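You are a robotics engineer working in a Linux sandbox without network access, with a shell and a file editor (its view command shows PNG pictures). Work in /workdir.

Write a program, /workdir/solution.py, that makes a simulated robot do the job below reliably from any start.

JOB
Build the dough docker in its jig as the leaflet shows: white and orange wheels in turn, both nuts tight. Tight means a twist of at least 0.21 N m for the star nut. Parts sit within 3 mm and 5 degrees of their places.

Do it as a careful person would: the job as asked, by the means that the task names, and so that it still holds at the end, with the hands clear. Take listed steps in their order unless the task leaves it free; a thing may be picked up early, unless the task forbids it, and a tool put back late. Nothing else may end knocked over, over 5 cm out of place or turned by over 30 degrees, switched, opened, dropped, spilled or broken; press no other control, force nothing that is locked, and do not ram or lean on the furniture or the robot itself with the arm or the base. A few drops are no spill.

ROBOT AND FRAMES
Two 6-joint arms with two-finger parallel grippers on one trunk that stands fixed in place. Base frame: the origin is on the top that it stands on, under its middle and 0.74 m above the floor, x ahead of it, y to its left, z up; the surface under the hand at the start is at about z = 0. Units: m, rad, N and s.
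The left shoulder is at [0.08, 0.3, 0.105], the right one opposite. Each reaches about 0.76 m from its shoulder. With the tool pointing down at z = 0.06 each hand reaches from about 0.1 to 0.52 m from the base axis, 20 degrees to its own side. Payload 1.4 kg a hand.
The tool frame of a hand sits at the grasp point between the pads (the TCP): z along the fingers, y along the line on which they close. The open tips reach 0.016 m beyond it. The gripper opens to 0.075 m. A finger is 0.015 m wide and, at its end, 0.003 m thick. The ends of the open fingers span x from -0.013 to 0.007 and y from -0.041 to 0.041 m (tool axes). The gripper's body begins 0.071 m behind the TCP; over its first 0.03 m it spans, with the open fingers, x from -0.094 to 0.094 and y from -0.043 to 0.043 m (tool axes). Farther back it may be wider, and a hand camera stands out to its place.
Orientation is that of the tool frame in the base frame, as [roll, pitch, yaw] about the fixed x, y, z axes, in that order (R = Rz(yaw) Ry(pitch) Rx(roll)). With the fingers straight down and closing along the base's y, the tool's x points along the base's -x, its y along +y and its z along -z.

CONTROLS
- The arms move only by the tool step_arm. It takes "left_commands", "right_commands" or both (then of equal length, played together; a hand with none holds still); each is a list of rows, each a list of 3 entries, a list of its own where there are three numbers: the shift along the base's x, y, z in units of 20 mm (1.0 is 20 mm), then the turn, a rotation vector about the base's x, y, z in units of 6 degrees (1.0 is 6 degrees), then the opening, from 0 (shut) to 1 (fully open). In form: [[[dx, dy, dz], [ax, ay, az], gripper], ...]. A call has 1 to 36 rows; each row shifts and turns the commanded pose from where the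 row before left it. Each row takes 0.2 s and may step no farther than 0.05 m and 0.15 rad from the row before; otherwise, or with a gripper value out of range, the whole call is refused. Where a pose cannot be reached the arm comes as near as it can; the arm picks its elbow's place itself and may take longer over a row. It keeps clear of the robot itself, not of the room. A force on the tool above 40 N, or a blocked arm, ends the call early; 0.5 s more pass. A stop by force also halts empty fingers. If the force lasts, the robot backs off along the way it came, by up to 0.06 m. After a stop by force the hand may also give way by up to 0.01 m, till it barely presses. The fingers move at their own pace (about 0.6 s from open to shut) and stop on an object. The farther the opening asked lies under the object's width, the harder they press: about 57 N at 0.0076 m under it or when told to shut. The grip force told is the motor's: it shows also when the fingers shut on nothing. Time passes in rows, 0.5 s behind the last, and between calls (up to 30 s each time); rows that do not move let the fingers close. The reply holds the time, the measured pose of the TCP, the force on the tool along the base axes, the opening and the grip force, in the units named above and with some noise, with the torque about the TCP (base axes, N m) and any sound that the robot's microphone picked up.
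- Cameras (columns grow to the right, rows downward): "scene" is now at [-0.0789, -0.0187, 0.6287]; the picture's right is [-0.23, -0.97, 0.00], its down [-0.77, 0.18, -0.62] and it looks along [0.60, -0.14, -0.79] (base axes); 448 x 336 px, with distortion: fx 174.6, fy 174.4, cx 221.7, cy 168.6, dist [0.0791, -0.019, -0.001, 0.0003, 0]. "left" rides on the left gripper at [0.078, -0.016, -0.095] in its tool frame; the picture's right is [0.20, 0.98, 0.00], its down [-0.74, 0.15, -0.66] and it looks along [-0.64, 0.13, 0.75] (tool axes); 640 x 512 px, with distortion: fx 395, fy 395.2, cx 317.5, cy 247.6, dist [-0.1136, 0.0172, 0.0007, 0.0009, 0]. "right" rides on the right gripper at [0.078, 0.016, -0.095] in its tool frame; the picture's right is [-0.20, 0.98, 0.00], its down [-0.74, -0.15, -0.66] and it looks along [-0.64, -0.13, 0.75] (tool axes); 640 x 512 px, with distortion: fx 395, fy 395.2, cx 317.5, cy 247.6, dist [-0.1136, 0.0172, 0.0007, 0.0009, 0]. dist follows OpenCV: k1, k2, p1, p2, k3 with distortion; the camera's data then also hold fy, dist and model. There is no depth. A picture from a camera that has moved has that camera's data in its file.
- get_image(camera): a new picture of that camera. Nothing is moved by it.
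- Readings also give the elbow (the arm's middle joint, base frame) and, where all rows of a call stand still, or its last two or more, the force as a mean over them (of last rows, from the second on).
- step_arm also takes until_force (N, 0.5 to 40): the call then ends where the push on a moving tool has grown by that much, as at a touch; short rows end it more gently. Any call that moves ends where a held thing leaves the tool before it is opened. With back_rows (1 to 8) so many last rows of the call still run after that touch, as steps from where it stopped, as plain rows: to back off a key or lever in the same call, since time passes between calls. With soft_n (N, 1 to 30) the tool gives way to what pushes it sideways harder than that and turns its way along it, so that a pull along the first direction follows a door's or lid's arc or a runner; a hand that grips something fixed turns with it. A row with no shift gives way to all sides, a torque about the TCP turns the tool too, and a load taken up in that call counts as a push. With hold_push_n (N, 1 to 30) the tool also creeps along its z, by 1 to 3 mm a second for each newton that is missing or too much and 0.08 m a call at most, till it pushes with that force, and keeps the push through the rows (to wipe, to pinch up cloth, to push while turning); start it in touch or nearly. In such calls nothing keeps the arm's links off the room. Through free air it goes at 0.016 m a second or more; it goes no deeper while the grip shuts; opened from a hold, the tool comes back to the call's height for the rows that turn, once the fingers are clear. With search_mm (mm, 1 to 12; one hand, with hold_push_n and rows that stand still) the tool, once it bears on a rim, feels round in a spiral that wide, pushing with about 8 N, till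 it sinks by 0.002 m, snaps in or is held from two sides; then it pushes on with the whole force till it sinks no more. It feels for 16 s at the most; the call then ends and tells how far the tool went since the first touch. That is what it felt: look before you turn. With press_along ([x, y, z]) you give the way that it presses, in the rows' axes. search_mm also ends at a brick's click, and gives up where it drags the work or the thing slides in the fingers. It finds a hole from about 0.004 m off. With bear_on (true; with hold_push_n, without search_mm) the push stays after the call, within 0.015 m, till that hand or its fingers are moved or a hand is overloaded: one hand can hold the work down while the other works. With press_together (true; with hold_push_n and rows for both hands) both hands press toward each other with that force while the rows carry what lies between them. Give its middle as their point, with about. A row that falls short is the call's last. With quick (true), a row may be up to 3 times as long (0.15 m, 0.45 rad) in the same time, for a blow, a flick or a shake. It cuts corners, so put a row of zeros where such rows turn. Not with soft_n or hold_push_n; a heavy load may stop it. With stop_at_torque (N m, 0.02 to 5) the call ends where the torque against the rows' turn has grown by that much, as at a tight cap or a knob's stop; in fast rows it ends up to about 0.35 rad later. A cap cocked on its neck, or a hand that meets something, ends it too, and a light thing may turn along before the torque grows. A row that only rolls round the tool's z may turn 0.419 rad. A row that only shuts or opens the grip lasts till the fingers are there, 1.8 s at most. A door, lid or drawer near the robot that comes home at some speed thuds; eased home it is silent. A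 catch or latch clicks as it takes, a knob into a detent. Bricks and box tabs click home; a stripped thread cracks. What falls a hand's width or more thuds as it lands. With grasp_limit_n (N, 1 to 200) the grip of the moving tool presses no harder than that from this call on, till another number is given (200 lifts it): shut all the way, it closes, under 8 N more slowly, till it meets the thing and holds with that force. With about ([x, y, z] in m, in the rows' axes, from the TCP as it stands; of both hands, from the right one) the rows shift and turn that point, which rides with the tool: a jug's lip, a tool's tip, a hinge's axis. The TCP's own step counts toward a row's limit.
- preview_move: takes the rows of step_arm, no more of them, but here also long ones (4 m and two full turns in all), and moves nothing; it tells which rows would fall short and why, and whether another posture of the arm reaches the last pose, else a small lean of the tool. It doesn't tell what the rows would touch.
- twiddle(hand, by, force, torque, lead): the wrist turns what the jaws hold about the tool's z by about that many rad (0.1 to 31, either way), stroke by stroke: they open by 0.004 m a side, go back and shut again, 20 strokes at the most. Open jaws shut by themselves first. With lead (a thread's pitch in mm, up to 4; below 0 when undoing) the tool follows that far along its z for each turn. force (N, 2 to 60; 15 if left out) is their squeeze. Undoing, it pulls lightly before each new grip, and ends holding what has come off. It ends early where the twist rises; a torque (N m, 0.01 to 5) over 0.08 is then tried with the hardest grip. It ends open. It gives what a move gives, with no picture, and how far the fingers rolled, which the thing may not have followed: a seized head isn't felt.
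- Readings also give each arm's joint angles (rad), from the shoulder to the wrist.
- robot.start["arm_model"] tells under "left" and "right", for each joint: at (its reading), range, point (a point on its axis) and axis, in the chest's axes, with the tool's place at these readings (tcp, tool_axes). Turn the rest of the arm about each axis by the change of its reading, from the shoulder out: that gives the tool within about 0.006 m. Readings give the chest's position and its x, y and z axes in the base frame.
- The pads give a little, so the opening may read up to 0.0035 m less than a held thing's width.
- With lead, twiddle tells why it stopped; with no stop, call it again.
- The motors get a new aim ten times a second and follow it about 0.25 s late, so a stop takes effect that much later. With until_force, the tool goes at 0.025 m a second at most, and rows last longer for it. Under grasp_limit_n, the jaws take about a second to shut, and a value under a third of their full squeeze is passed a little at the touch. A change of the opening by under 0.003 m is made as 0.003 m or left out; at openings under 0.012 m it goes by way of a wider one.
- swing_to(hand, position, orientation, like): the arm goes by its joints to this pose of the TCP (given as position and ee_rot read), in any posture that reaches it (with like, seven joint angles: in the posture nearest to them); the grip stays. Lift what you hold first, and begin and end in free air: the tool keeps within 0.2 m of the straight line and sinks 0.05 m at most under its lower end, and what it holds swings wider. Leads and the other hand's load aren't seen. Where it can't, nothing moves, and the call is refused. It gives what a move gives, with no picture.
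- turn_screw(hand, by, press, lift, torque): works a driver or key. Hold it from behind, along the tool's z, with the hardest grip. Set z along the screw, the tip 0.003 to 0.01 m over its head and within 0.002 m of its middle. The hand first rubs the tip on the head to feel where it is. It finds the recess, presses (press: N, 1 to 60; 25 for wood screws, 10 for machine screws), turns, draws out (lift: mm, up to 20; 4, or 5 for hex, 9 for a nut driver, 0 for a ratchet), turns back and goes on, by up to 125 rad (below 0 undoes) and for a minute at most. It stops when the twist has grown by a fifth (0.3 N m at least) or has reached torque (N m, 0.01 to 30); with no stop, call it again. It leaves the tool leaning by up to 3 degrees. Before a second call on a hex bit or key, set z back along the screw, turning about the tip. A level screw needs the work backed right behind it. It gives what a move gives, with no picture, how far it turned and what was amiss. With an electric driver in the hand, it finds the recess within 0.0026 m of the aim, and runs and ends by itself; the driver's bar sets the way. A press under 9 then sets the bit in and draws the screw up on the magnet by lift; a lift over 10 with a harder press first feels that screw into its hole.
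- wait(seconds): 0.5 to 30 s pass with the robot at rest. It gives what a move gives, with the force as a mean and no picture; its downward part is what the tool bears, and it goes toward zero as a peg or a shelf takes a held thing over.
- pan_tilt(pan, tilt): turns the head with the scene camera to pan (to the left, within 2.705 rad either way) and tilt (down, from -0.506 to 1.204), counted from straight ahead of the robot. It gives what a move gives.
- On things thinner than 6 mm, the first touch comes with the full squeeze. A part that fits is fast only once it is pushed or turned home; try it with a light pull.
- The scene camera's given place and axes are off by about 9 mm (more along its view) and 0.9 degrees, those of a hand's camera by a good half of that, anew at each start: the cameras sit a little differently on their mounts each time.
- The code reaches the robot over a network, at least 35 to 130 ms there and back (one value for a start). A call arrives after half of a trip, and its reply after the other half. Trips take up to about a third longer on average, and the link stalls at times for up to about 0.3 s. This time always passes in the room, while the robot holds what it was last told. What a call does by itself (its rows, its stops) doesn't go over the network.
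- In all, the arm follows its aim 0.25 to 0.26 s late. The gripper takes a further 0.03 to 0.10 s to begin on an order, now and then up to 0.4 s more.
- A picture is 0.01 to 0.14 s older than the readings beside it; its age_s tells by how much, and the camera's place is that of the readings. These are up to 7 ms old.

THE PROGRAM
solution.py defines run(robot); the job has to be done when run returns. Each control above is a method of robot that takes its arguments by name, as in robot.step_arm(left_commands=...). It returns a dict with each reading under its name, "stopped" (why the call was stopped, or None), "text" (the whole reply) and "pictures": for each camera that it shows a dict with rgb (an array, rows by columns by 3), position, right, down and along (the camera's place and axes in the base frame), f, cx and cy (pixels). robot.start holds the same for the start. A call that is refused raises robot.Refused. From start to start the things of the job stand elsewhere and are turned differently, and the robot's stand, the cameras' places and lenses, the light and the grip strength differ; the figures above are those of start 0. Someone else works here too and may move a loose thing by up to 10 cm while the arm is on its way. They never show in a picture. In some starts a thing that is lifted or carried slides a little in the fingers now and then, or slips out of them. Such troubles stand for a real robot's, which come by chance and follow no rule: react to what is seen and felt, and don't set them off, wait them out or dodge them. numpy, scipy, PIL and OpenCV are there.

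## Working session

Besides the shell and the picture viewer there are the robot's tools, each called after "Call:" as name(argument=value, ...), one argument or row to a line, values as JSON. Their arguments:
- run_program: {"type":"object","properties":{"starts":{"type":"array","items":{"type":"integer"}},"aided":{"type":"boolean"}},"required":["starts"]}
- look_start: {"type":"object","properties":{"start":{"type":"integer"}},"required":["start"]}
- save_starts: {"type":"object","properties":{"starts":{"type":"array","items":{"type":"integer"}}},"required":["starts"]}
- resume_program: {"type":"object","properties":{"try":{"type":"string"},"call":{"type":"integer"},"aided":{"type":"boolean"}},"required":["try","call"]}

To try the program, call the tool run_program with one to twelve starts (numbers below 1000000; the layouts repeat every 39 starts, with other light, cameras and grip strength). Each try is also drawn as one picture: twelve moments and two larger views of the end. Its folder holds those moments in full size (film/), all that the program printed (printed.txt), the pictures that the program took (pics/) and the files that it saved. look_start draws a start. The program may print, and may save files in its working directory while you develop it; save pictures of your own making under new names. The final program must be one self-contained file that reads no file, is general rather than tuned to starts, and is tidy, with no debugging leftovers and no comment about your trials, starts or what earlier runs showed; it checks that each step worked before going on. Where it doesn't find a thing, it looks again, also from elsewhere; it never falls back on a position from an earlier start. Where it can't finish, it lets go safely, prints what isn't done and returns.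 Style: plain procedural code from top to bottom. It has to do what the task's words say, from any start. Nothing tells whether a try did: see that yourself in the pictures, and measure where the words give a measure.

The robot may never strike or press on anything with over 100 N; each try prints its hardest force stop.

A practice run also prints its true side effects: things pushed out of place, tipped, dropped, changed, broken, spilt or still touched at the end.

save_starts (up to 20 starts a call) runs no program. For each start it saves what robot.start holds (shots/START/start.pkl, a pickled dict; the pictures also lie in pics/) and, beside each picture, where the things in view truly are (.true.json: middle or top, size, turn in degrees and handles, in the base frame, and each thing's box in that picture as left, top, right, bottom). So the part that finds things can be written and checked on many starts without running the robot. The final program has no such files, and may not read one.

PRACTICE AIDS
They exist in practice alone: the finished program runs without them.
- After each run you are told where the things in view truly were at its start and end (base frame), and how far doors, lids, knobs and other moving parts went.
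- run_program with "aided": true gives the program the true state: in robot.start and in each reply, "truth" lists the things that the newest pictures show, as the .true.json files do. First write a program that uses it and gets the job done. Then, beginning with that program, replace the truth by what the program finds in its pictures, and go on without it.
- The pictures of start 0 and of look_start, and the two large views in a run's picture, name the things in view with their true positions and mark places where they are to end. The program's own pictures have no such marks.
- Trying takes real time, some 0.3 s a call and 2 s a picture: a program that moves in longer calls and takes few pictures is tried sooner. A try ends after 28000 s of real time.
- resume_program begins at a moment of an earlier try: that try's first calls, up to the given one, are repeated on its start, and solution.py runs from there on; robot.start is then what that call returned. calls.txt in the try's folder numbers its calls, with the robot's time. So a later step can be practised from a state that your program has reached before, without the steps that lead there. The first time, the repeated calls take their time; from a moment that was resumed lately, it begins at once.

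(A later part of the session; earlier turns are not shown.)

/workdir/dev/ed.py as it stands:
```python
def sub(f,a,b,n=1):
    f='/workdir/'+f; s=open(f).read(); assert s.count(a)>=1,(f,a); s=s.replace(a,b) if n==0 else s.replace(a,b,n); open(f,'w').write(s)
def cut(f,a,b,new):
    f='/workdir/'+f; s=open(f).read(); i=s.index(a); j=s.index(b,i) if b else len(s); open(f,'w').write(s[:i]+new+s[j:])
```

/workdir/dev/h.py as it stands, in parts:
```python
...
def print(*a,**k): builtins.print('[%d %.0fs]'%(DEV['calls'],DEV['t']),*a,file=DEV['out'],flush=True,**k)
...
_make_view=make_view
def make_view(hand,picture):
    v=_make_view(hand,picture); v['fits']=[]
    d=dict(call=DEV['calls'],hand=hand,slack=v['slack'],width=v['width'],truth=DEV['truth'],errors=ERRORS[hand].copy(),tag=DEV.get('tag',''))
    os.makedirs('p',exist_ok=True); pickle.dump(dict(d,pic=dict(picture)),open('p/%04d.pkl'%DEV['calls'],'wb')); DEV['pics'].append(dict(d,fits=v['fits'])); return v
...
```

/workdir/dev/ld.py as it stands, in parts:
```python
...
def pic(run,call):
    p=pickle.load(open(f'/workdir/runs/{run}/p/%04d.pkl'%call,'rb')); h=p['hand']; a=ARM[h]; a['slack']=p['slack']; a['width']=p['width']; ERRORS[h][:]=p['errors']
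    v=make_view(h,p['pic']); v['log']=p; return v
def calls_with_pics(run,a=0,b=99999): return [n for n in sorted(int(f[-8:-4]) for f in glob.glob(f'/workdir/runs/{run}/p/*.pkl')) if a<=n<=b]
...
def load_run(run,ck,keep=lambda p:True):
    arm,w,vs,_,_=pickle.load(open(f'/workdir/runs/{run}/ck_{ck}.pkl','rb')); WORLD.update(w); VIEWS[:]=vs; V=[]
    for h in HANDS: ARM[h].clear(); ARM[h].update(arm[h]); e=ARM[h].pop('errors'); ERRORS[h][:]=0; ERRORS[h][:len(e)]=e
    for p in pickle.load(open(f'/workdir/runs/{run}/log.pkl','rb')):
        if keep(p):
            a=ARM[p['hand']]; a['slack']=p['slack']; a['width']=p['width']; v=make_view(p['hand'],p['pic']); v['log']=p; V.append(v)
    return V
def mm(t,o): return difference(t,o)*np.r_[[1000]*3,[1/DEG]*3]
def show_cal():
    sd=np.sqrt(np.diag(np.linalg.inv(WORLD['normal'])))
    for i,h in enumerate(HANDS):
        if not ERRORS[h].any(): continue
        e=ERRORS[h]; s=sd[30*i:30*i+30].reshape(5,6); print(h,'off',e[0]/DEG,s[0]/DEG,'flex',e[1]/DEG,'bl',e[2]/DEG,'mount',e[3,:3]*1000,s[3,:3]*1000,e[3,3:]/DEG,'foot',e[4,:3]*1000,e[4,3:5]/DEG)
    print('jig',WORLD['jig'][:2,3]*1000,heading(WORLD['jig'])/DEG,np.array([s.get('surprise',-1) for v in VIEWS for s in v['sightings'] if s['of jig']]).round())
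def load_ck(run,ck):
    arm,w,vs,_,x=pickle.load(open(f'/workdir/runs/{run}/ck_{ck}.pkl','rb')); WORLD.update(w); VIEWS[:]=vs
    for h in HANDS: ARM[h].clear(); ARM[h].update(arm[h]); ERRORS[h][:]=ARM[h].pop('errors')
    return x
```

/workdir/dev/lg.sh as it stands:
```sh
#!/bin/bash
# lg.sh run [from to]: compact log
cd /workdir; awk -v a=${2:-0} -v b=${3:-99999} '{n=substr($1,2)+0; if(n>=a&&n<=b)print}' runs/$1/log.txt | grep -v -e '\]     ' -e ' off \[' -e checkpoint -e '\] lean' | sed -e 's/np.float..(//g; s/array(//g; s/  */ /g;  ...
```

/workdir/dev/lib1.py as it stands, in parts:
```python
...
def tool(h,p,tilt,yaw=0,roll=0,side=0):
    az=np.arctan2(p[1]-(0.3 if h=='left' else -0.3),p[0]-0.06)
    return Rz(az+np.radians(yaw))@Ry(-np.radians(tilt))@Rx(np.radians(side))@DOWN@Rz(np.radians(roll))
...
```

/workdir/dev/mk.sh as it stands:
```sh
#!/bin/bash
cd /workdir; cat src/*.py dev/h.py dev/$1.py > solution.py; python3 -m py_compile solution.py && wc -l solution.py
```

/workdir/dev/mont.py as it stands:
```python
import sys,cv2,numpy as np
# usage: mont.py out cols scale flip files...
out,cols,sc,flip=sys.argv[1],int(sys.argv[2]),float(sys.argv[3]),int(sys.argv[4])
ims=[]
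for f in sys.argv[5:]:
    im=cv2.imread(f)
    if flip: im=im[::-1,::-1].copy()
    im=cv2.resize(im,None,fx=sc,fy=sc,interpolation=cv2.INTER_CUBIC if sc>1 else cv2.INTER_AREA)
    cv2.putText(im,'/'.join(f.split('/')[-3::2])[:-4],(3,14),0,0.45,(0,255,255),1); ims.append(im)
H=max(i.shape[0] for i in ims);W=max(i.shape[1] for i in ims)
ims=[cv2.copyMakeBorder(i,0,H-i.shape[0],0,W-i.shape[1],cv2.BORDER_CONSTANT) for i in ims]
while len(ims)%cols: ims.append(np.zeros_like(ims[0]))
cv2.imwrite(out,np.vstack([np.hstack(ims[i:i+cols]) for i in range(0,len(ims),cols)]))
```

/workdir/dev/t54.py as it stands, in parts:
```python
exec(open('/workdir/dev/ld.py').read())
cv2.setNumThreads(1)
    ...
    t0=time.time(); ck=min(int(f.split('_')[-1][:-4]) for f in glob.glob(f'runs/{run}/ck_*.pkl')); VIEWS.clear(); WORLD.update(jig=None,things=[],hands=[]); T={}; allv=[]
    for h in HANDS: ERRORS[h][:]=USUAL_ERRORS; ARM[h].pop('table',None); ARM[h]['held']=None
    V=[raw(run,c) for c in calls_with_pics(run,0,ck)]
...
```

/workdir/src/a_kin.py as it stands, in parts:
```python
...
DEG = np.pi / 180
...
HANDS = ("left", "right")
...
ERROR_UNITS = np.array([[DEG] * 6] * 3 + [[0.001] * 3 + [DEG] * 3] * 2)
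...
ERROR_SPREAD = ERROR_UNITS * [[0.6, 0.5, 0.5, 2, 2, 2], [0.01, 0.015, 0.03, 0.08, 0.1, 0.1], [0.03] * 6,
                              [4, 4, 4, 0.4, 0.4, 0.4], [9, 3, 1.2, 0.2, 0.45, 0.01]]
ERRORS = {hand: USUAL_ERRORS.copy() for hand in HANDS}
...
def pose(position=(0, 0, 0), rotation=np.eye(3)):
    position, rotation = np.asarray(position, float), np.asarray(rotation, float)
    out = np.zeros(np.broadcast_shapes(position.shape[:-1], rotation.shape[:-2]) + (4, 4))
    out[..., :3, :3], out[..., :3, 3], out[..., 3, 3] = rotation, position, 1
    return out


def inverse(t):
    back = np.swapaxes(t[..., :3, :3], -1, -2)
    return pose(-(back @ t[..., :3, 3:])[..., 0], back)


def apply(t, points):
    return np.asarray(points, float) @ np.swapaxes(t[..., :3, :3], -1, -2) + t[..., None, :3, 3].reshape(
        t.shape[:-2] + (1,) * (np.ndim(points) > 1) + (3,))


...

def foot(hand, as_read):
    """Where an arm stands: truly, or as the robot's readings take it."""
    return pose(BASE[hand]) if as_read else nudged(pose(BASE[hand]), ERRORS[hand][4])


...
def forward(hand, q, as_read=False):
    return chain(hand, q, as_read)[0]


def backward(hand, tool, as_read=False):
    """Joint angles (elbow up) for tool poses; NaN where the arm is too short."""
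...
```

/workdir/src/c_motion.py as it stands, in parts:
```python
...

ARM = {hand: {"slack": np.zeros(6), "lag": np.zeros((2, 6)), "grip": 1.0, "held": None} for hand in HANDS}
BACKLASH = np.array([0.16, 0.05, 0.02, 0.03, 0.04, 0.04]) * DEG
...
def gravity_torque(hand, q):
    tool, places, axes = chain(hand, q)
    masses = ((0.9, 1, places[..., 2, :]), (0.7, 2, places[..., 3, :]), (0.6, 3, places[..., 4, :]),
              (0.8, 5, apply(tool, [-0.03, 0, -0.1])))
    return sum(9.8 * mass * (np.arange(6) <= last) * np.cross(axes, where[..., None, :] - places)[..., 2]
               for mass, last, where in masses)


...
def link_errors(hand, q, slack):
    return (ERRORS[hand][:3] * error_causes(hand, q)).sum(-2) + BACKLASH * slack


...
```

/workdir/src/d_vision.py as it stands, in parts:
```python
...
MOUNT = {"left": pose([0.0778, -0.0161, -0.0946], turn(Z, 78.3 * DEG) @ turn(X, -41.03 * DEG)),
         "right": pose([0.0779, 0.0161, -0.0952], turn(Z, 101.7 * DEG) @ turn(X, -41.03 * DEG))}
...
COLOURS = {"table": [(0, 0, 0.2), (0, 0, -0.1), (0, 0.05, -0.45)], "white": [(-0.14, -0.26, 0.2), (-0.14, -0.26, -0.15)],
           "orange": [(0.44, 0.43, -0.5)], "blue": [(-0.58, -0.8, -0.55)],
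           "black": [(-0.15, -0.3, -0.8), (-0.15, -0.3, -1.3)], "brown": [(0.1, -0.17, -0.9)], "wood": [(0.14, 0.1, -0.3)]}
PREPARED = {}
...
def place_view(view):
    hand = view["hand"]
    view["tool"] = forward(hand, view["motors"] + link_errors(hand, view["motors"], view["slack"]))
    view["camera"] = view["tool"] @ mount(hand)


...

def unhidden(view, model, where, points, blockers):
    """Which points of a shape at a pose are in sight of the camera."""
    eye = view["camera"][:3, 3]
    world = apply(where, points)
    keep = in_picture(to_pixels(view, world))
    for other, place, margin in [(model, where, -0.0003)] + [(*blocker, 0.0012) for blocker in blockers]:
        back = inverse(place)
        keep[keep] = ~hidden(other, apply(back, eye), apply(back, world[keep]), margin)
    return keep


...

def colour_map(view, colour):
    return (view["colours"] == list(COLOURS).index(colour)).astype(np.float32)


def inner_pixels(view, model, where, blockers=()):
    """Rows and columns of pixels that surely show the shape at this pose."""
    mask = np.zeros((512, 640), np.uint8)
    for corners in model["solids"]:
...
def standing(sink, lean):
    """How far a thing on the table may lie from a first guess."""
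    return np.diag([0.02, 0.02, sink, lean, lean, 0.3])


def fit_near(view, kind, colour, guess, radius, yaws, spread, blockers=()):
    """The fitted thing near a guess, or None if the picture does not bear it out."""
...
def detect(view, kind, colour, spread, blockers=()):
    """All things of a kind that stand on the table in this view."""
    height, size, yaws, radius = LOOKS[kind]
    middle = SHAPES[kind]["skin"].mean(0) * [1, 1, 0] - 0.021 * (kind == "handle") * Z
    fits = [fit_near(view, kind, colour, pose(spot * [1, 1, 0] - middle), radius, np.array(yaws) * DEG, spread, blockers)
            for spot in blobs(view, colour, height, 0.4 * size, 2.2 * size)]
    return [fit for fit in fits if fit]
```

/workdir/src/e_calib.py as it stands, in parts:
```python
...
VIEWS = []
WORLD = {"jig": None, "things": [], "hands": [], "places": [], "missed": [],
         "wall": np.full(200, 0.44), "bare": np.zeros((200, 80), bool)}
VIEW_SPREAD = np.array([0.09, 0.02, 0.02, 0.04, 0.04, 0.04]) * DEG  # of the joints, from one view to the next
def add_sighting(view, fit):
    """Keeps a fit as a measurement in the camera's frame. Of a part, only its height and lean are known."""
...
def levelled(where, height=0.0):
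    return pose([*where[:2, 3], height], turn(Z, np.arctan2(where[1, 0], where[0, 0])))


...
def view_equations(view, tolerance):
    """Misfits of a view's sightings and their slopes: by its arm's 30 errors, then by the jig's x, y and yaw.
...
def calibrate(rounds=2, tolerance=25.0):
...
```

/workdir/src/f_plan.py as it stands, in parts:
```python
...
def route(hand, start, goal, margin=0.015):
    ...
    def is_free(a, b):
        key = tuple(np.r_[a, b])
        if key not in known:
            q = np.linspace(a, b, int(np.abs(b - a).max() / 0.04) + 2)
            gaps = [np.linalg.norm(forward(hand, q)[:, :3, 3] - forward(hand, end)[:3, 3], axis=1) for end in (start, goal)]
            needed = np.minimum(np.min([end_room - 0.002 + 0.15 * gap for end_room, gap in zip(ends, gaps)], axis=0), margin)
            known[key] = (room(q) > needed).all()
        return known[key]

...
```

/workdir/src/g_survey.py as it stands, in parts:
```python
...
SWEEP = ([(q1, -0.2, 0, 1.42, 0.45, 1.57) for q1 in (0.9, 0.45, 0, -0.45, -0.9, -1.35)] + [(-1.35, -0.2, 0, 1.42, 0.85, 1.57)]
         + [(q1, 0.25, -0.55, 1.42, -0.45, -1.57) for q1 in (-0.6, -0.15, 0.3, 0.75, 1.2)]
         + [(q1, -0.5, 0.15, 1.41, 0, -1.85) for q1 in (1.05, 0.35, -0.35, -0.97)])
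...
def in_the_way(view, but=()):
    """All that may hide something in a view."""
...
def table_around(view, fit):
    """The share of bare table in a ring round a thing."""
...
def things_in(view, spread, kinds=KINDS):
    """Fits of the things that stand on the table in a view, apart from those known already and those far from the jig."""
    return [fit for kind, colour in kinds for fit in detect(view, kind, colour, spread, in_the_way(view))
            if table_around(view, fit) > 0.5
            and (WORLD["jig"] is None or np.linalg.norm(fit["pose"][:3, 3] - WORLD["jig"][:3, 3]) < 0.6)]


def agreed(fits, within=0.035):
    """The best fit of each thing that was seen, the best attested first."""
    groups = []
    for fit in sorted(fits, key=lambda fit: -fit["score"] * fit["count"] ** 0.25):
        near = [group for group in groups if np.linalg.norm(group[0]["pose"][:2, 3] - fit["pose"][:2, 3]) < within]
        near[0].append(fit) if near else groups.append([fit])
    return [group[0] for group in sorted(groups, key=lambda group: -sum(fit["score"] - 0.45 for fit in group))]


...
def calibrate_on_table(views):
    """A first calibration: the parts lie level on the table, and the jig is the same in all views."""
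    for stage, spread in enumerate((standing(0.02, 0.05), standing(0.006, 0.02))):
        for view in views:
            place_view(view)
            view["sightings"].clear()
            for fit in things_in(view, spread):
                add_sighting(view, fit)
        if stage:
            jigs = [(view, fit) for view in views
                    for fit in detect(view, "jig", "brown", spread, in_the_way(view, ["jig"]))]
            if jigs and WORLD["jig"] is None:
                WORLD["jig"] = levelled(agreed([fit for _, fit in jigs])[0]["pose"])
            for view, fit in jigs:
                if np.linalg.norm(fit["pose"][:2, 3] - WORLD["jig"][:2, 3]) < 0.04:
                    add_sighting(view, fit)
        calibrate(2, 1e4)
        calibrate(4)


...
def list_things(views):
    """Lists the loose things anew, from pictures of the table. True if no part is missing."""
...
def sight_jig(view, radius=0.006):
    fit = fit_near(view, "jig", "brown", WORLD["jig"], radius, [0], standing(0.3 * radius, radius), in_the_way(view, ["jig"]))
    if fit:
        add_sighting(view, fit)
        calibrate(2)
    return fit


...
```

View /tmp/m.png

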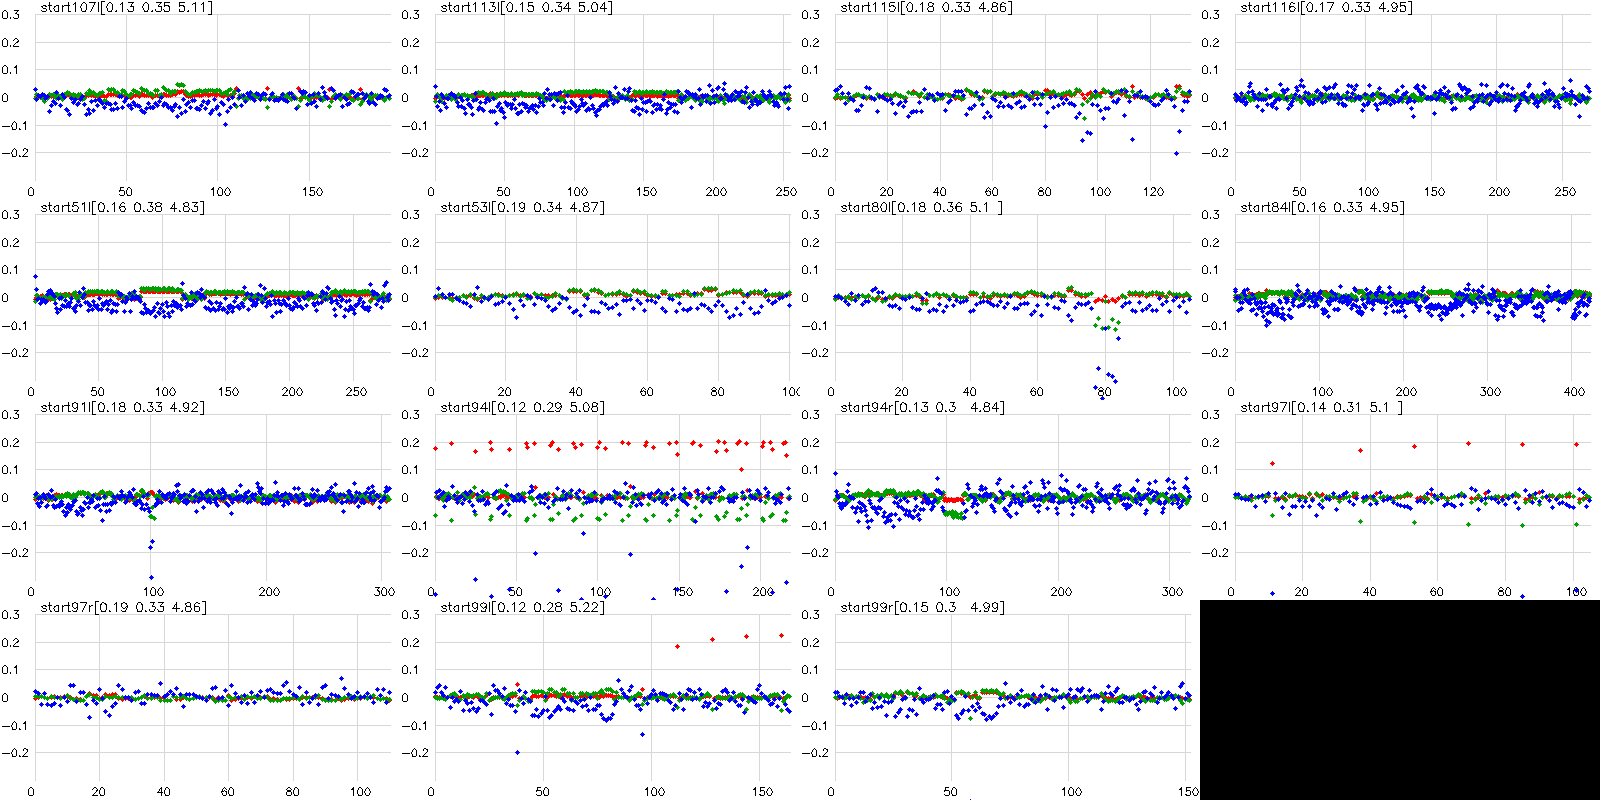

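```bash
cd /workdir; cp -r src src_026; cat > /tmp/e1.py <<'E'
exec(open('/workdir/dev/ed.py').read())
sub('src/c_motion.py','"grip": 1.0, "held": None}','"grip": 1.0, "held": None, "tones": []}')
cut('src/d_vision.py','def make_view','def unhidden','''def tones_of(view):
    smooth = np.log(cv2.GaussianBlur(np.asarray(view["rgb"], np.float32), (0, 0), 1.14) + 3)
    return np.dstack([smooth[..., 0] - smooth[..., 1], smooth[..., 1] - smooth[..., 2], smooth[..., 1]])


def table_tone(view):
    """The colour that the table has in most pictures of this view's camera."""
    return np.median(ARM[view["hand"]]["tones"], axis=0).astype(np.float32)


def make_view(hand, picture):
    arm = ARM[hand]
    camera = pose(picture["position"], Rotation.from_matrix(
        np.array([picture["right"], picture["down"], picture["along"]]).T).as_matrix())
    view = {"hand": hand, "motors": backward(hand, camera @ inverse(MOUNT[hand]), as_read=True), "rgb": picture["rgb"],
            "slack": arm["slack"].copy(), "width": arm["width"], "dist": np.array(picture["dist"], float), "sightings": [],
            "lens": np.array([[picture["f"], 0, picture["cx"]], [0, picture["fy"], picture["cy"]], [0, 0, 1]])}
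    place_view(view)
    sample = tones_of(view)[::4, ::4].reshape(-1, 3)
    woody = sample[(sample[:, 0] + sample[:, 1] > 0.3) & (sample[:, 1] > 0.18) & (sample[:, 1] < 0.75)]
    woody = woody[woody[:, 2] >= np.median(woody[:, 2]) - 0.15] if len(woody) else sample
    if len(woody) > 2500 or not arm["tones"]:
        arm["tones"].append(np.median(woody, axis=0))
    return view


def prepared(view):
    """A view's picture evened out for brightness, and how clear its edges are for eight directions of their normal."""
    if PREPARED.get("view") is not view:
        image = np.sqrt((cv2.GaussianBlur(np.asarray(view["rgb"], np.float32), (0, 0), 0.7) + 3) / np.exp(table_tone(view)[2]))
        dx, dy = (cv2.Sobel(cv2.GaussianBlur(image, (0, 0), 1.0), -1, *order) / 8 for order in ((1, 0), (0, 1)))
        xx, xy, yy = (dx * dx).sum(2), (dx * dy).sum(2), (dy * dy).sum(2)
        maps = []
        for angle in np.arange(8) * np.pi / 8:
            c, s = np.cos(angle, dtype=np.float32), np.sin(angle, dtype=np.float32)
            across = c * c * xx + 2 * c * s * xy + s * s * yy
            maps.append(np.maximum(3 * across - 2 * (xx + yy), 0) / (xx + yy + np.float32(0.02 ** 2)))
        PREPARED.update(view=view, image=image, edges=np.array(maps))
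    return PREPARED


''')
sub('src/d_vision.py','''def colour_map(view, colour):
''','''def colour_map(view, colour):
    if "colours" not in view:
        tones = tones_of(view) - table_tone(view)
        gaps = [np.min([((tones - np.float32(c)) ** 2) @ np.float32([1, 1, 0.12]) for c in shades], axis=0)
                for shades in COLOURS.values()]
        view["colours"] = np.argmin(gaps, axis=0).astype(np.uint8)
''')
sub('src/g_survey.py','''        if stage:
            jigs = [(view, fit) for view in views
                    for fit in detect(view, "jig", "brown", spread, in_the_way(view, ["jig"]))]
            if jigs and WORLD["jig"] is None:
                WORLD["jig"] = levelled(agreed([fit for _, fit in jigs])[0]["pose"])
            for view, fit in jigs:
                if np.linalg.norm(fit["pose"][:2, 3] - WORLD["jig"][:2, 3]) < 0.04:
                    add_sighting(view, fit)
''','''        jigs = [(view, fit) for view in views * stage
                for fit in detect(view, "jig", "brown", spread, in_the_way(view, ["jig"]))
                if WORLD["jig"] is None or gap(fit["pose"], WORLD["jig"]) < 0.12]
        if jigs:
            best = agreed([fit for _, fit in jigs])[0]["pose"]
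            WORLD["jig"] = levelled(best) if WORLD["jig"] is None else WORLD["jig"]
            for view, fit in jigs:
                if gap(fit["pose"], best) < 0.04:
                    add_sighting(view, fit)
''')
sub('src/a_kin.py','def foot(hand','''def gap(t, other):
    """The level distance between two poses."""
    return np.linalg.norm(t[..., :2, 3] - other[..., :2, 3], axis=-1)


def foot(hand''')
sub('src/g_survey.py','np.linalg.norm(group[0]["pose"][:2, 3] - fit["pose"][:2, 3]) < within','gap(group[0]["pose"], fit["pose"]) < within')
sub('src/g_survey.py','''
            if table_around(view, fit) > 0.5
            and (WORLD["jig"] is None or np.linalg.norm(fit["pose"][:3, 3] - WORLD["jig"][:3, 3]) < 0.6)]''','''
            if table_around(view, fit) > 0.5 and (WORLD["jig"] is None or gap(fit["pose"], WORLD["jig"]) < 0.6)]''')
sub('src/f_plan.py','0.15 * gap for end_room, gap in zip(ends, gaps)','0.15 * way for end_room, way in zip(ends, ways)')
sub('src/f_plan.py','            gaps = [np.linalg.norm(forward','            ways = [np.linalg.norm(forward')
sub('dev/t54.py',"ARM[h].pop('table',None)","ARM[h]['tones']=[]")
sub('dev/h.py',"ARM[h].update(arm[h]); e=","ARM[h].update(arm[h]); ARM[h].setdefault('tones',[ARM[h].get('table')]*5); e=")
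sub('dev/ld.py',"ARM[h].update(arm[h]); ERRORS[h][:]=ARM[h].pop('errors')","ARM[h].update(arm[h]); ARM[h].setdefault('tones',[ARM[h].get('table')]*5); ERRORS[h][:]=ARM[h].pop('errors')")
E
python3 /tmp/e1.py; (python3 dev/t54.py 026_start97 026_start107 026_start94 026_start99 026_start80 026_start51 > /tmp/a.txt 2>&1 &  python3 dev/t54.py 026_start53 026_start84 026_start91 026_start113 026_start115 026_start116 > /tmp/b.txt 2>&1; wait); cat /tmp/a.txt /tmp/b.txt | cut -c1-220; dev/lg.sh 026_start97 0 200 | head; grep -h -e ' off \[' -e '\] jig' runs/026_start97/log.txt | cut -c1-420
```

```text
026_start97 49s foot [[15.7, 3.6, -2.6], [-13.3, -4.3, -1.2]] surprise [ 4.  8. 10.]
026_start107 23s foot [[-2.7, -0.3, -2.2]] surprise [  4.   9. 184.]
026_start94 47s foot [[-3.5, 1.6, -0.9], [11.6, -1.4, -3.2]] surprise [ 4. 10. 15.]
026_start99 44s foot [[-3.2, -0.6, 0.3], [-1.0, 0.8, -1.9]] surprise [2. 6. 9.]
    FALSE burr housing (0.27, -0.4) black [(0.54, 0.73, 0.54, 0.0)]
026_start80 21s foot [[-4.0, 0.3, -3.4]] surprise [ 4.  9. 11.]
026_start51 24s foot [[16.4, 0.0, -4.0]] surprise [ 13.  58. 377.]
    FALSE long bolt (0.177, 0.167) black [(0.73, 0.45, 0.72, 0.0)]
white 144 size near [-0.   -0.    0.    0.01  0.02] far [0.   0.   0.01 0.01 0.01] score [0.62 0.74 0.82]
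orange 87 size near [-0.01 -0.01 -0.    0.    0.01] far [-0.01 -0.01 -0.01 -0.   -0.  ] score [0.54 0.57 0.7 ]
black 79 size near [-0.03 -0.03 -0.    0.01  0.01] far [-0.03 -0.03 -0.03 -0.02 -0.02] score [0.79 0.85 0.96]
blue 91 size near [-0.02 -0.01 -0.    0.01  0.03] far [-0. -0. -0. -0. -0.] score [0.58 0.77 0.92]
026_start53 25s foot [[2.5, 0.5, -1.0]] surprise [  3.  15. 190.]
026_start84 25s foot [[-5.3, 1.0, -0.7]] surprise [  3.   7. 100.]
    FALSE pin wheel (0.259, 0.192) black [(0.58, 0.45, 0.82, 0.0)]
026_start91 26s foot [[4.2, -0.1, -2.8]] surprise [ 5. 10. 18.]
    FALSE long bolt (0.202, 0.186) black [(0.56, 0.44, 0.57, 0.09)]
026_start113 26s foot [[-1.9, -0.4, -1.6]] surprise [  3.   9. 549.]
    FALSE docker handle (0.317, 0.167) blue [(0.55, 0.47, 0.98, 0.02)]
026_start115 22s foot [[1.9, -0.1, -1.0]] surprise [ 4. 11. 12.]
    FALSE docker handle (0.474, 0.138) blue [(0.58, 0.53, 0.98, 0.01)]
026_start116 21s foot [[1.1, -0.1, -2.1]] surprise [ 3.  8. 11.]
Traceback (most recent call last):
  File "/workdir/dev/t54.py", line 31, in <module>
    for c,r in R.items(): r=np.array(r); print(c,len(r),'size near',np.percentile(r[r[:,1]<.6,0],[0,2,50,98,100]),'far',np.percentile(r[r[:,1]>.6,0],[0,2,50,98,100]),'score',np.percentile(r[r[:,1]<.6,2],[0,5,50]))
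                                                                                                                        ~~~~~~~~~~~~~^^^^^^^^^^^^^^^^^^^^^^^^^^^^^^^^
IndexError: index -1 is out of bounds for axis 0 with size 0
[128] jig [351.55 21.93] -0.43 [2. 3. 3. 10. 6. 2. 9. 4. 8. 0. 1. 3. 4. 1. 2. 5.]
[128] STEP bolt None 0 cost 1.4 right (75.0), 20.0))
[131] located bolt None
[131] look around
[128 350s] left off [-0.07  1.27  0.15  2.7  -2.24 -2.1 ] [0.59 0.14 0.18 0.09 0.03 0.39] flex [-0.   -0.04 -0.07 -0.33 -0.18 -0.2 ] bl [-0.02 -0.07 -0.   -0.11 -0.21 -0.05] mount [ 0.66  4.46 -4.44] [0.87 0.42 0.57] [-0.02  0.11 -0.04] foot [-2.07 -0.55 -2.61] [ 0.02 -2.03]
[128 350s] right off [-0.08  0.54  0.26 -4.41  0.82  1.68] [0.6  0.42 0.45 0.6  0.4  0.79] flex [ 0.   -0.04 -0.06 -0.29 -0.22 -0.2 ] bl [ 0.   -0.07 -0.   -0.1  -0.21 -0.05] mount [-0.18 -4.89  6.99] [2.37 3.37 2.78] [-0.01  0.03  0.12] foot [ 1.96 -0.03 -2.19] [ 0.07 -1.  ]
[128 350s] jig [351.55  21.93] -0.4309750736963247 [ 2.  3.  3. 10.  6.  2.  9.  4.  8.  0.  1.  3.  4.  1.  2.  5.]
```

```bash
cd /workdir; for r in 51 53 107 113 84; do grep -h -e ' off \[' -e '\] jig' runs/026_start$r/log.txt | sed 's/  */ /g' | cut -c1-330 | tail -2; done; cat > dev/t68.py <<'E'
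exec(open('/workdir/dev/ld.py').read())
cv2.setNumThreads(1)
def raw(run,c):
    p=pickle.load(open(f'/workdir/runs/{run}/p/%04d.pkl'%c,'rb')); h=p['hand']; a=ARM[h]; a['slack']=p['slack']; a['width']=p['width']; v=make_view(h,p['pic']); v['log']=p; return v
run=sys.argv[1]
ck=min(int(f.split('_')[-1][:-4]) for f in glob.glob(f'runs/{run}/ck_*.pkl'))
V=[raw(run,c) for c in calls_with_pics(run,0,ck)]; allv=[]
for h in HANDS:
    own=[v for v in V if v['hand']==h and v['width']<.005][:len(SWEEP)]
    if not own: continue
    allv+=own; WORLD['things'].clear(); calibrate_on_table(own); WORLD['hands'].append(h); list_things(allv); show_cal()
    for i,v in enumerate([v for v in V if v['hand']==h and v['width']>.07]):
        place_view(v); j=WORLD['jig'].copy(); f=sight_jig(v,.025 if i<3 else .012); print(v['log']['call'],f and (round(float(f['score']),2),f['count'],mm(j,f['pose'])))
show_cal()
for v in VIEWS: print(v['log']['call'],[('J' if s['of jig'] else '')+'%.0f'%s['surprise'] for s in v['sightings']],end='; ')
E
python3 dev/t68.py 026_start51 | sed 's/  */ /g'
```

```text
[64 140s] right off [0. 0.33 0. 0. 0. 0. ] [0.6 0.5 0.5 2. 2. 2. ] flex [ 0. -0.04 -0.06 -0.3 -0.22 -0.2 ] bl [ 0. -0.07 0. -0.1 -0.21 -0.05] mount [0. 0. 0.] [4. 4. 4.] [0. 0. 0.] foot [ 0. 0. -1.4] [ 0. -1.14]
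[64 140s] jig [367.22 326.57] -0.555123415651205 [ 15. 11. 2. 2. 14. 6. 7. 127. 14. 17. 5. 16. 28. 3. 4. 19. 3.]
[72 219s] right off [0. 0.33 0. 0. 0. 0. ] [0.6 0.5 0.5 2. 2. 2. ] flex [ 0. -0.04 -0.06 -0.3 -0.22 -0.2 ] bl [ 0. -0.07 0. -0.1 -0.21 -0.05] mount [0. 0. 0.] [4. 4. 4.] [0. 0. 0.] foot [ 0. 0. -1.4] [ 0. -1.14]
[72 219s] jig [370.32 333.35] 0.24974995260561575 [66. 2. 3. 1. 18. 3. 2. 13. 4. 3. 6. 5. 4. 3. 3. 0. 2.]
[72 205s] right off [0. 0.33 0. 0. 0. 0. ] [0.6 0.5 0.5 2. 2. 2. ] flex [ 0. -0.04 -0.06 -0.3 -0.22 -0.2 ] bl [ 0. -0.07 0. -0.1 -0.21 -0.05] mount [0. 0. 0.] [4. 4. 4.] [0. 0. 0.] foot [ 0. 0. -1.4] [ 0. -1.14]
[72 205s] jig [366.74 326.36] -0.5437023275728129 [ 4. 2. 2. 10. 2. 2. 7. 7. 1. 7. 6. 2. 6. 5. 5. 3. 1.]
[63 136s] right off [0. 0.33 0. 0. 0. 0. ] [0.6 0.5 0.5 2. 2. 2. ] flex [ 0. -0.04 -0.06 -0.3 -0.22 -0.2 ] bl [ 0. -0.07 0. -0.1 -0.21 -0.05] mount [0. 0. 0.] [4. 4. 4.] [0. 0. 0.] foot [ 0. 0. -1.4] [ 0. -1.14]
[63 136s] jig [364.37 325.71] -0.07149912788556688 [509. 4. 3. 1. 2. 1. 6. 2. 3. 5. 4. 9. 1. 5. 9. 2. 3. 1. 2.]
[72 208s] right off [0. 0.33 0. 0. 0. 0. ] [0.6 0.5 0.5 2. 2. 2. ] flex [ 0. -0.04 -0.06 -0.3 -0.22 -0.2 ] bl [ 0. -0.07 0. -0.1 -0.21 -0.05] mount [0. 0. 0.] [4. 4. 4.] [0. 0. 0.] foot [ 0. 0. -1.4] [ 0. -1.14]
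[72 208s] jig [362.3 337.13] 0.42522398223710506 [ 2. 1. 147. 1. 3. 1. 1. 10. 4. 5. 2. 3. 5. 2. 4. 6. 1.]
left off [-0.09 -0.01 0.44 5.24 -1.3 -0.57] [0.59 0.18 0.31 0.23 0.09 0.39] flex [ 0. -0.05 -0.07 -0.29 -0.24 -0.19] bl [ 0. -0.07 -0. -0.1 -0.21 -0.05] mount [-0.33 -1.43 -3.61] [0.94 0.71 0.9 ] [-0.7 0.09 0.06] foot [ 0.09 0.44 -1.89] [ 0.16 -0.49]
right off [0. 0.33 0. 0. 0. 0. ] [0.6 0.5 0.5 2. 2. 2. ] flex [ 0. -0.04 -0.06 -0.3 -0.22 -0.2 ] bl [ 0. -0.07 0. -0.1 -0.21 -0.05] mount [0. 0. 0.] [4. 4. 4.] [0. 0. 0.] foot [ 0. 0. -1.4] [ 0. -1.14]
jig [351.74 326.9 ] -0.6923134367736788 [338. 4. 8. 2. 1. 5. 5. 1.]
45 (0.85, 244, array([-1.89, 1.59, -7.13, 0.58, 1.08, 0.08]))
47 (0.79, 229, array([-3.44, -1.67, -0.75, -0.03, -0.15, 0. ]))
49 (0.82, 249, array([ 1.34, 2.37, 1.55, 0.2 , -0.61, 0.26]))
51 (0.85, 196, array([-1.24, -0.66, -0.34, 0.22, -0.02, -0.08]))
53 (0.77, 232, array([ 0.26, -1.97, -0.2 , -0.04, 0.05, -0.43]))
55 (0.83, 180, array([-0.41, 3.7 , 0.35, 0.22, 0.08, 0.24]))
57 (0.8, 237, array([ 0.4 , -0.46, 0.61, 0.02, -0.17, 0.02]))
59 (0.84, 254, array([0.4 , 0.64, 0.45, 0.07, 0.06, 0.02]))
61 (0.81, 300, array([-0.95, -0.58, -1.55, 0.18, 0.17, -0.01]))
63 (0.75, 277, array([-0.65, 0.34, 0.18, 0.02, 0.15, -0.01]))
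left off [-0.16 0.55 -0.21 5.98 -1.37 -0.73] [0.59 0.12 0.2 0.14 0.04 0.39] flex [-0. -0.02 -0.04 -0.2 -0.24 -0.19] bl [-0.01 -0.07 0. -0.1 -0.21 -0.05] mount [-1.16 -0.42 -2.96] [0.89 0.46 0.55] [-0.67 0.13 0.11] foot [16.41 0.04 -3.97] [ 0.19 -0.79]
right off [0. 0.33 0. 0. 0. 0. ] [0.6 0.5 0.5 2. 2. 2. ] flex [ 0. -0.04 -0.06 -0.3 -0.22 -0.2 ] bl [ 0. -0.07 0. -0.1 -0.21 -0.05] mount [0. 0. 0.] [4. 4. 4.] [0. 0. 0.] foot [ 0. 0. -1.4] [ 0. -1.14]
jig [365.99 326.37] -0.7010094981669198 [377. 15. 13. 1. 2. 12. 7. 6. 131. 14. 16. 4. 16. 27. 4. 3. 19. 3.]
10 ['0', '1', '1', '0', 'J377']; 12 ['1', '1', '0', '1', '1']; 14 ['0', '0', '0', '0']; 16 ['0', '1', '2', 'J15']; 18 ['1', '27', '0', '0', '1']; 20 ['0', '1']; 22 ['1', '1', '2', '46', '0', 'J13']; 25 ['0', '0']; 27 ['1', '3', '1', '1', '0', 'J1']; 29 ['1', '1', '2', '1', '1', 'J2']; 31 ['1', '1', '0', '1', '0', '1', 'J12']; 33 ['1', '1', '1', '0', '0']; 35 ['0', '1', '4']; 37 ['1', '3', '1', '1', '3', '2', 'J7']; 39 ['1', '1', '1', '2', '1', '3', 'J6']; 41 ['3', '3', '1', '0']; 45 ['J131']; 47 ['J14']; 49 ['J16']; 51 ['J4']; 53 ['J16']; 55 ['J27']; 57 ['J4']; 59 ['J3']; 61 ['J19']; 63 ['J3']; 
```

```bash
cd /workdir; cat > dev/t69.py <<'E'
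exec(open('/workdir/dev/ld.py').read())
run=sys.argv[1]; ck=min(int(f.split('_')[-1][:-4]) for f in glob.glob(f'runs/{run}/ck_*.pkl')); load_ck(run,ck)
E0={h:ERRORS[h].copy() for h in HANDS}; S0=ERROR_SPREAD.copy(); J=WORLD['jig'].copy()
def sc(): return np.array([s['surprise'] for v in VIEWS for s in v['sightings'] if s['of jig']])
calibrate(6); print('base',sc().round())
for name,idx in [('off',np.s_[0]),('flex',np.s_[1]),('play',np.s_[2]),('mount',np.s_[3]),('foot',np.s_[4])]:
    for h in HANDS: ERRORS[h][:]=E0[h]
    WORLD['jig']=J.copy(); ERROR_SPREAD[:]=S0; ERROR_SPREAD[idx]*=10; calibrate(8); print(name,sc().round(),(ERRORS['left']/ERROR_UNITS)[idx])
ERROR_SPREAD[:]=S0
for h in HANDS: ERRORS[h][:]=E0[h]
WORLD['jig']=J.copy(); calibrate(4)
for v in VIEWS[-10:]:
    s=v['sightings'][0]; print(v['motors']/DEG,v['slack'],gravity_torque('left',v['motors'])[3:],mm(WORLD['jig'],v['camera']@s['seen']),round(s['surprise']))
E
python3 dev/t69.py 026_start51 | sed 's/  */ /g'
```

```text
base [ 16. 11. 2. 2. 14. 6. 7. 126. 14. 17. 4. 16. 28. 3. 4. 19. 3.]
off [ 16. 11. 2. 2. 13. 6. 7. 123. 14. 18. 4. 16. 27. 3. 4. 18. 3.] [-3.56 0.6 -0.25 6. -1.37 -0.79]
flex [ 18. 10. 1. 3. 13. 7. 6. 114. 11. 17. 6. 15. 25. 2. 3. 14. 4.] [-0.01 0. 0.06 -0.12 -0.31 0.25]
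play [ 19. 11. 2. 3. 15. 6. 7. 123. 14. 17. 5. 15. 25. 3. 4. 17. 4.] [-0.13 -0.13 0.05 -0.13 -0.3 -0.03]
mount [ 15. 11. 2. 2. 14. 6. 7. 123. 14. 17. 4. 16. 28. 3. 4. 19. 3.] [-2.32 -0.54 -3.05 -0.7 0.52 -0.35]
foot [ 14. 14. 2. 2. 11. 10. 6. 136. 14. 16. 3. 16. 27. 3. 3. 21. 3.] [848.62 -0. -4.85 0.24 -0.8 0. ]
[ 95.45 -39.3 58.97 59.22 -62.16 -72.04] [-1. -1. 1. -1. 1. -1.] [-0.19 -0.5 -0.05] [ 0.14 1.51 -4.15 -0.06 0.59 0.01] 126
[ 36.17 26.52 -5.55 81.75 -41.76 -46.71] [ 1. -1. 1. -1. -0.82 -1. ] [ 0.35 -0.4 -0.03] [-1.3 -0.67 -0.41 -0.06 0.04 -0.07] 14
[ 73.89 1.29 31.36 77.63 -50.17 -39.81] [-1. 1. -1. 1. 1. -1.] [ 0.52 -0.42 -0.04] [ 1.02 1.06 0.69 -0.03 -0.36 0.13] 17
[ 52.18 10.72 24.4 79.3 -30.78 -30.69] [ 1. -1. 1. -1. -1. -1.] [ 0.66 -0.29 -0.02] [-0.66 -0.28 -0.13 0.16 0.08 -0.06] 4
[ 51.4 11.73 21.24 63.8 -45.36 -55.7 ] [-0.76 0.81 -1. 1. 1. 1. ] [ 0.2 -0.43 -0.03] [ 0.3 -2.05 -0.16 -0.1 0.08 -0.43] 16
[ 70.52 -14.06 48.08 80.08 -43.38 -47.49] [-1. 1. -1. -1. -1. -1.] [ 0.6 -0.38 -0.01] [-0.49 2.83 -0.26 0.09 0.11 0.17] 28
[ 54.56 -0.56 35.89 72.53 -40.95 -46.31] [ 1. -1. 1. 1. -1. -1.] [ 0.47 -0.39 -0.02] [ 0.38 -0.37 0.35 -0.02 -0.13 -0.01] 3
[ 69.46 17.21 26.17 71.6 -55.97 -51.85] [-1. -1. 1. -1. 1. -0.72] [ 0.57 -0.44 -0.02] [0.5 0.45 0.48 0.04 0.03 0.01] 4
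[ 45.7 33.21 -2.45 80.12 -50.06 -35.24] [ 1. -1. 1. -1. -1. -1.] [ 0.53 -0.41 -0.04] [-0.64 -0.51 -1.19 0.17 0.14 -0.02] 19
[ 48.41 23.17 3.27 82.07 -41.43 -46.22] [-1. 1. -1. -1. -1. 1.] [ 0.49 -0.39 -0.02] [-0.54 0.37 0.14 0.02 0.13 -0.01] 3
```

```bash
cd /workdir; cat > dev/t70.py <<'E'
exec(open('/workdir/dev/ld.py').read())
cv2.setNumThreads(1)
run=sys.argv[1]; ck=min(int(f.split('_')[-1][:-4]) for f in glob.glob(f'runs/{run}/ck_*.pkl')); load_ck(run,ck); WORLD['things']=[]
E0={h:ERRORS[h].copy() for h in HANDS}; last=None; n=0
for c in calls_with_pics(run,ck):
    v=pic(run,c)
    if any(np.abs(v['motors']-o['motors']).max()<.1 for o in VIEWS): continue
    f=fit_near(v,'jig','brown',WORLD['jig'],.012,[0],standing(.004,.012),in_the_way(v,['jig']))
    if f and f['count']>150 and f['score']>.6: add_sighting(v,f); n+=1
    v.pop('rgb'); v.pop('log'); v.pop('colours',0); v['c']=c
calibrate(6); print(n,'extra'); h='left'
rows=[];M=[];ex=[]
for v in VIEWS:
    m,s=view_equations(v,25); w=s[:,:6]*VIEW_SPREAD; L=np.linalg.cholesky(np.linalg.inv(np.eye(len(s))+w@w.T)).T; m=L@m; s=L@s; q=v['motors']
    rows.append(s); M.append(m); ex.append(np.hstack([s[:,:6]*c for c in (v['slack'],q,np.sin(2*q),np.cos(2*q))]))
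A=np.vstack(rows); b=np.concatenate(M); Ex=np.vstack(ex); P=np.diag(np.r_[ERROR_SPREAD.ravel(),1,1,1]**-2.)
def fit(cols):
    B=np.c_[A,Ex[:,cols]]; N=B.T@B; N[:33,:33]+=P; x=np.linalg.solve(N,B.T@b); return ((b-B@x)**2).sum(),x[33:]/DEG
print('base',fit([])[0],len(b)); names=[f'{k}{j}' for k in('slack','gain','sin','cos') for j in range(1,7)]
for c,x,nm in sorted([(*fit([i]),names[i]) for i in range(24)],key=lambda t:t[0])[:5]: print(nm,round(c),x)
print([(v.get('c'),round(s['surprise'])) for v in VIEWS for s in v['sightings'] if s['of jig']])
E
python3 dev/t70.py 026_start51 | sed 's/  */ /g' &  python3 dev/t70.py 026_start84 | sed 's/  */ /g' > /tmp/b.txt; wait; cat /tmp/b.txt
```

```text
21 extra
base 395.4108615252658 648
cos3 356 [-0.34]
cos1 369 [0.16]
slack1 379 [0.09]
cos6 387 [-0.08]
cos2 390 [0.31]
[(None, 4), (None, 18), (None, 4), (None, 3), (None, 7), (None, 9), (None, 2), (None, 143), (None, 27), (None, 19), (None, 11), (None, 17), (None, 26), (None, 5), (None, 6), (None, 27), (None, 5), (83, 19), (89, 12), (102, 10), (120, 30), (130, 22), (133, 6), (149, 1), (151, 1), (248, 4), (265, 10), (458, 6), (480, 19), (566, 17), (591, 7), (604, 1), (703, 11), (705, 8), (711, 2), (716, 4), (718, 17), (728, 6)]
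45 extra
base 377.09801116869505 708
sin6 367 [-0.1]
cos3 368 [-0.06]
slack1 370 [-0.04]
slack5 370 [-0.03]
gain5 371 [-0.13]
[(None, 5), (None, 1), (None, 152), (None, 1), (None, 3), (None, 1), (None, 1), (None, 5), (None, 3), (None, 8), (None, 3), (None, 4), (None, 5), (None, 7), (None, 7), (None, 6), (None, 1), (105, 4), (123, 6), (136, 2), (139, 2), (169, 2), (234, 3), (237, 5), (268, 4), (271, 18), (273, 2), (275, 2), (286, 3), (299, 7), (309, 3), (319, 1), (379, 6), (381, 7), (383, 1), (540, 1), (546, 13), (551, 6), (553, 17), (563, 1), (567, 1), (570, 2), (574, 23), (576, 22), (578, 4), (656, 9), (823, 6), (836, 21), (838, 2), (860, 4), (864, 8), (869, 8), (871, 5), (881, 7), (886, 5), (916, 9), (994, 1), (997, 9), (1001, 17), (1061, 6), (1106, 2), (1110, 21)]
```

```bash
cd /workdir; cat > dev/t71.py <<'E'
exec(open('/workdir/dev/ld.py').read())
import re,os
N={'bolt':'long bolt','side':'side arm','wheel':'pin wheel','handle':'docker handle','nut':'star nut'}
for run in sys.argv[1:]:
    if not os.path.isdir(f'runs/{run}/p'): continue
    seq=[]; kind=None; holds=[]
    for l in open(f'runs/{run}/log.txt'):
        m=re.match(r'\[(\d+) \d+s\] (.*)',l)
        if not m: continue
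        c,t=int(m[1]),m[2]
        if t.startswith('located') and 'None' not in t: kind=t.split()[1]; holds.append((kind,[(c,'loc')]))
        elif t.startswith('in hand') and holds: holds[-1][1].append((c,'ih'))
        elif holds and (t.startswith('entered') or t.startswith('  touch')): holds[-1][1].append((c,'touch'))
    out=[]
    for kind,ev in holds:
        if len(ev)<3: continue
        P=[]; touched=False
        for c,w in ev:
            if w=='touch': touched=True; continue
            p=pickle.load(open(f'runs/{run}/p/%04d.pkl'%c,'rb')); h=p['hand']; ERRORS[h][:]=p['errors']; pc=p['pic']
            cam=pose(pc['position'],Rotation.from_matrix(np.array([pc['right'],pc['down'],pc['along']]).T).as_matrix()); q=backward(h,cam@inverse(MOUNT[h]),True); tool=forward(h,q+link_errors(h,q,p['slack']))
            T=[t for t in p['truth'] or [] if t['name']==N[kind]]
            if not T or w=='loc': continue
            t=min(T,key=lambda t:np.linalg.norm(t['centre']-tool[:3,3])); P.append((c,touched,np.array(t['centre']),tool,t['tilt']))
        if len(P)<2: continue
        ck=min(int(f.split('_')[-1][:-4]) for f in glob.glob(f'runs/{run}/ck_*.pkl')); J=pickle.load(open(f'runs/{run}/ck_{ck}.pkl','rb'))[1]['jig']
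        G=J@pose([-.3735,-min((-.07,.03,.33,.43),key=lambda v:abs(v-J[1,3])),0])
        L=np.array([apply(inverse(p[3]),apply(G,p[2])) for p in P])*1000; d=L-L[0]
        j=np.linalg.norm(np.diff(L,axis=0),axis=1)
        if j.max()>3 or (kind!='bolt' and max(p[4] for p in P)>3): out.append(f'{kind} '+' '.join(f'{P[i+1][0]}{"t" if P[i+1][1] else ""}:{(L[i+1]-L[i]).round().astype(int)}' for i in np.flatnonzero(j>3))+f' tilts {[p[4] for p in P][:6]}')
    print(run,len(holds),*out,sep='\n    ')
E
python3 dev/t71.py $(cd runs; ls -d 026_start* 023_start*) 2>&1 | sed 's/\[ */[/g; s/\([0-9]\)  */\1 /g' | cut -c1-170 | head -70
```

```text
023_start39
    8
023_start40
    13
023_start41
    11
    wheel 399:[-2 1 -2] tilts [0, 0, 0]
023_start42
    11
    side 394:[0 -3 -1] tilts [0, 0, 0]
023_start43
    0
023_start44
    14
023_start45
    0
023_start46
    1
023_start47
    1
023_start48
    0
023_start49
    4
    bolt 170t:[2 -1 -2] tilts [29, 28, 18, 15, 13, 16]
023_start50
    16
    wheel 277:[2 -2 -1] tilts [0, 0]
    nut  tilts [180, 180]
026_start107
    12
026_start113
    7
026_start115
    14
026_start116
    3
026_start51
    8
026_start53
    12
026_start80
    13
026_start84
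    19
    wheel 470:[193 -9 55] 472:[-45 105 27] 474:[46 -80 -29] tilts [0, 179, 0, 179]
    wheel 668:[152 -20 97] 670:[-2 -30 -1] 679t:[4 27 -1] 681t:[-29 122 12] 683t:[31 -97 -12] 693t:[-3 -27 -1] 695t:[-28 125 13] 697t:[29 -97 -13] 707t:[0 -28 0] 709t:[-3
    wheel  tilts [180, 180]
    wheel  tilts [180, 180, 180]
026_start91
    9
026_start94
    9
    handle  tilts [2, 0, 2, 1, 4, 3]
026_start97
    0
026_start99
    12
    side  tilts [0, 20, 20, 20, 20, 20]
```

```bash
cd /workdir; W=130 dev/lg.sh 026_start84 455 490 | head -30; W=130 dev/lg.sh 026_start84 655 680 | head -14; python3 dev/mont.py /tmp/m.png 4 0.42 0 $(ls runs/026_start84/v_04{6,7}*.jpg | head -7) runs/026_start84/v_0668.jpg
```

```text
[458] located wheel (0.78, [0.18, -0.89, -0.26, -0.04, -0.11, -0.14]))
[464] at grip [2.05 -0.56 0.77 -0.02 0.02 0.03]
[467] in hand 0.75 0.75 [-3.64 0.36 0.72 0.11 0.15 0.22]
[470] in hand 0.64 0.64 [-0.51 -0.1 0.1 -0.12 0.17 -0.28]
[472] in hand 0.66 0.66 [0.27 -0.03 -0.07 -0.14 -0.27 0.07]
[474] in hand 0.70 0.70 [-0.38 0.05 0.11 0.2 0.35 0.]
[474] tips -0.02 [1] [4.37 -3.36 5.64]
[480] over [-0.03 0.67 2.52 -0.27 -0.03 -0.13] ('true along/across', [-136.03, -7.59]), 'z', -168.2))
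[481] entered [-1.01 0.14 -6.58 -0.15 0.33 -0.06] [1.7 1.1 0.7 -0.04 0.04 -0.07]
[482] entered [-1.79 0.09 -12.58 -0.06 0.35 0.03] [1.3 1. 2.1 -0.02 0.06 -0.05]
[483] down [-6.97 -1.96 51.51 -0.68 0.44 -0.41] 0.04 [0.3 -0.6 1.8 -0.02 0.11 0.07]
[487] inspect wheel None
[490] inspect wheel None
[656] located wheel (0.79, [-0.36, 0.3 , 0.11, -0.01, -0.03, -0.26]))
[662] at grip [1. 1.91 -1.44 -0.22 0.26 0.4]
[665] in hand 0.77 0.77 [-0.05 0.2 0.42 -0.07 -0.07 -4.3]
[668] in hand 0.82 0.82 [0.05 0.04 -0.14 0.08 0.02 0.15]
[670] in hand 0.75 0.75 [0.05 0.18 -0.1 0.07 0.13 0.21]
[670] tips 0.02 [1] [3.36 2.57 3.48]
[674] over [0.38 0.17 3.25 -0.36 0.35 -0.43] ('true along/across', [-161.72, -19.41]), 'z', -166.4))
[675] entered [-1.06 3.41 -3.94 0.41 -0.05 0.34] [1.7 0.3 3.4 -0.03 0.06 -0.05]
[676] entered [2.75 3.27 -5.09 1.2 -1.32 -0.2] [1.1 1.5 5. 0.01 0.02 -0.03]
[679] in hand 0.84 0.84 [-0.02 -0.18 0.12 -0.08 -0.22 0.06]
```

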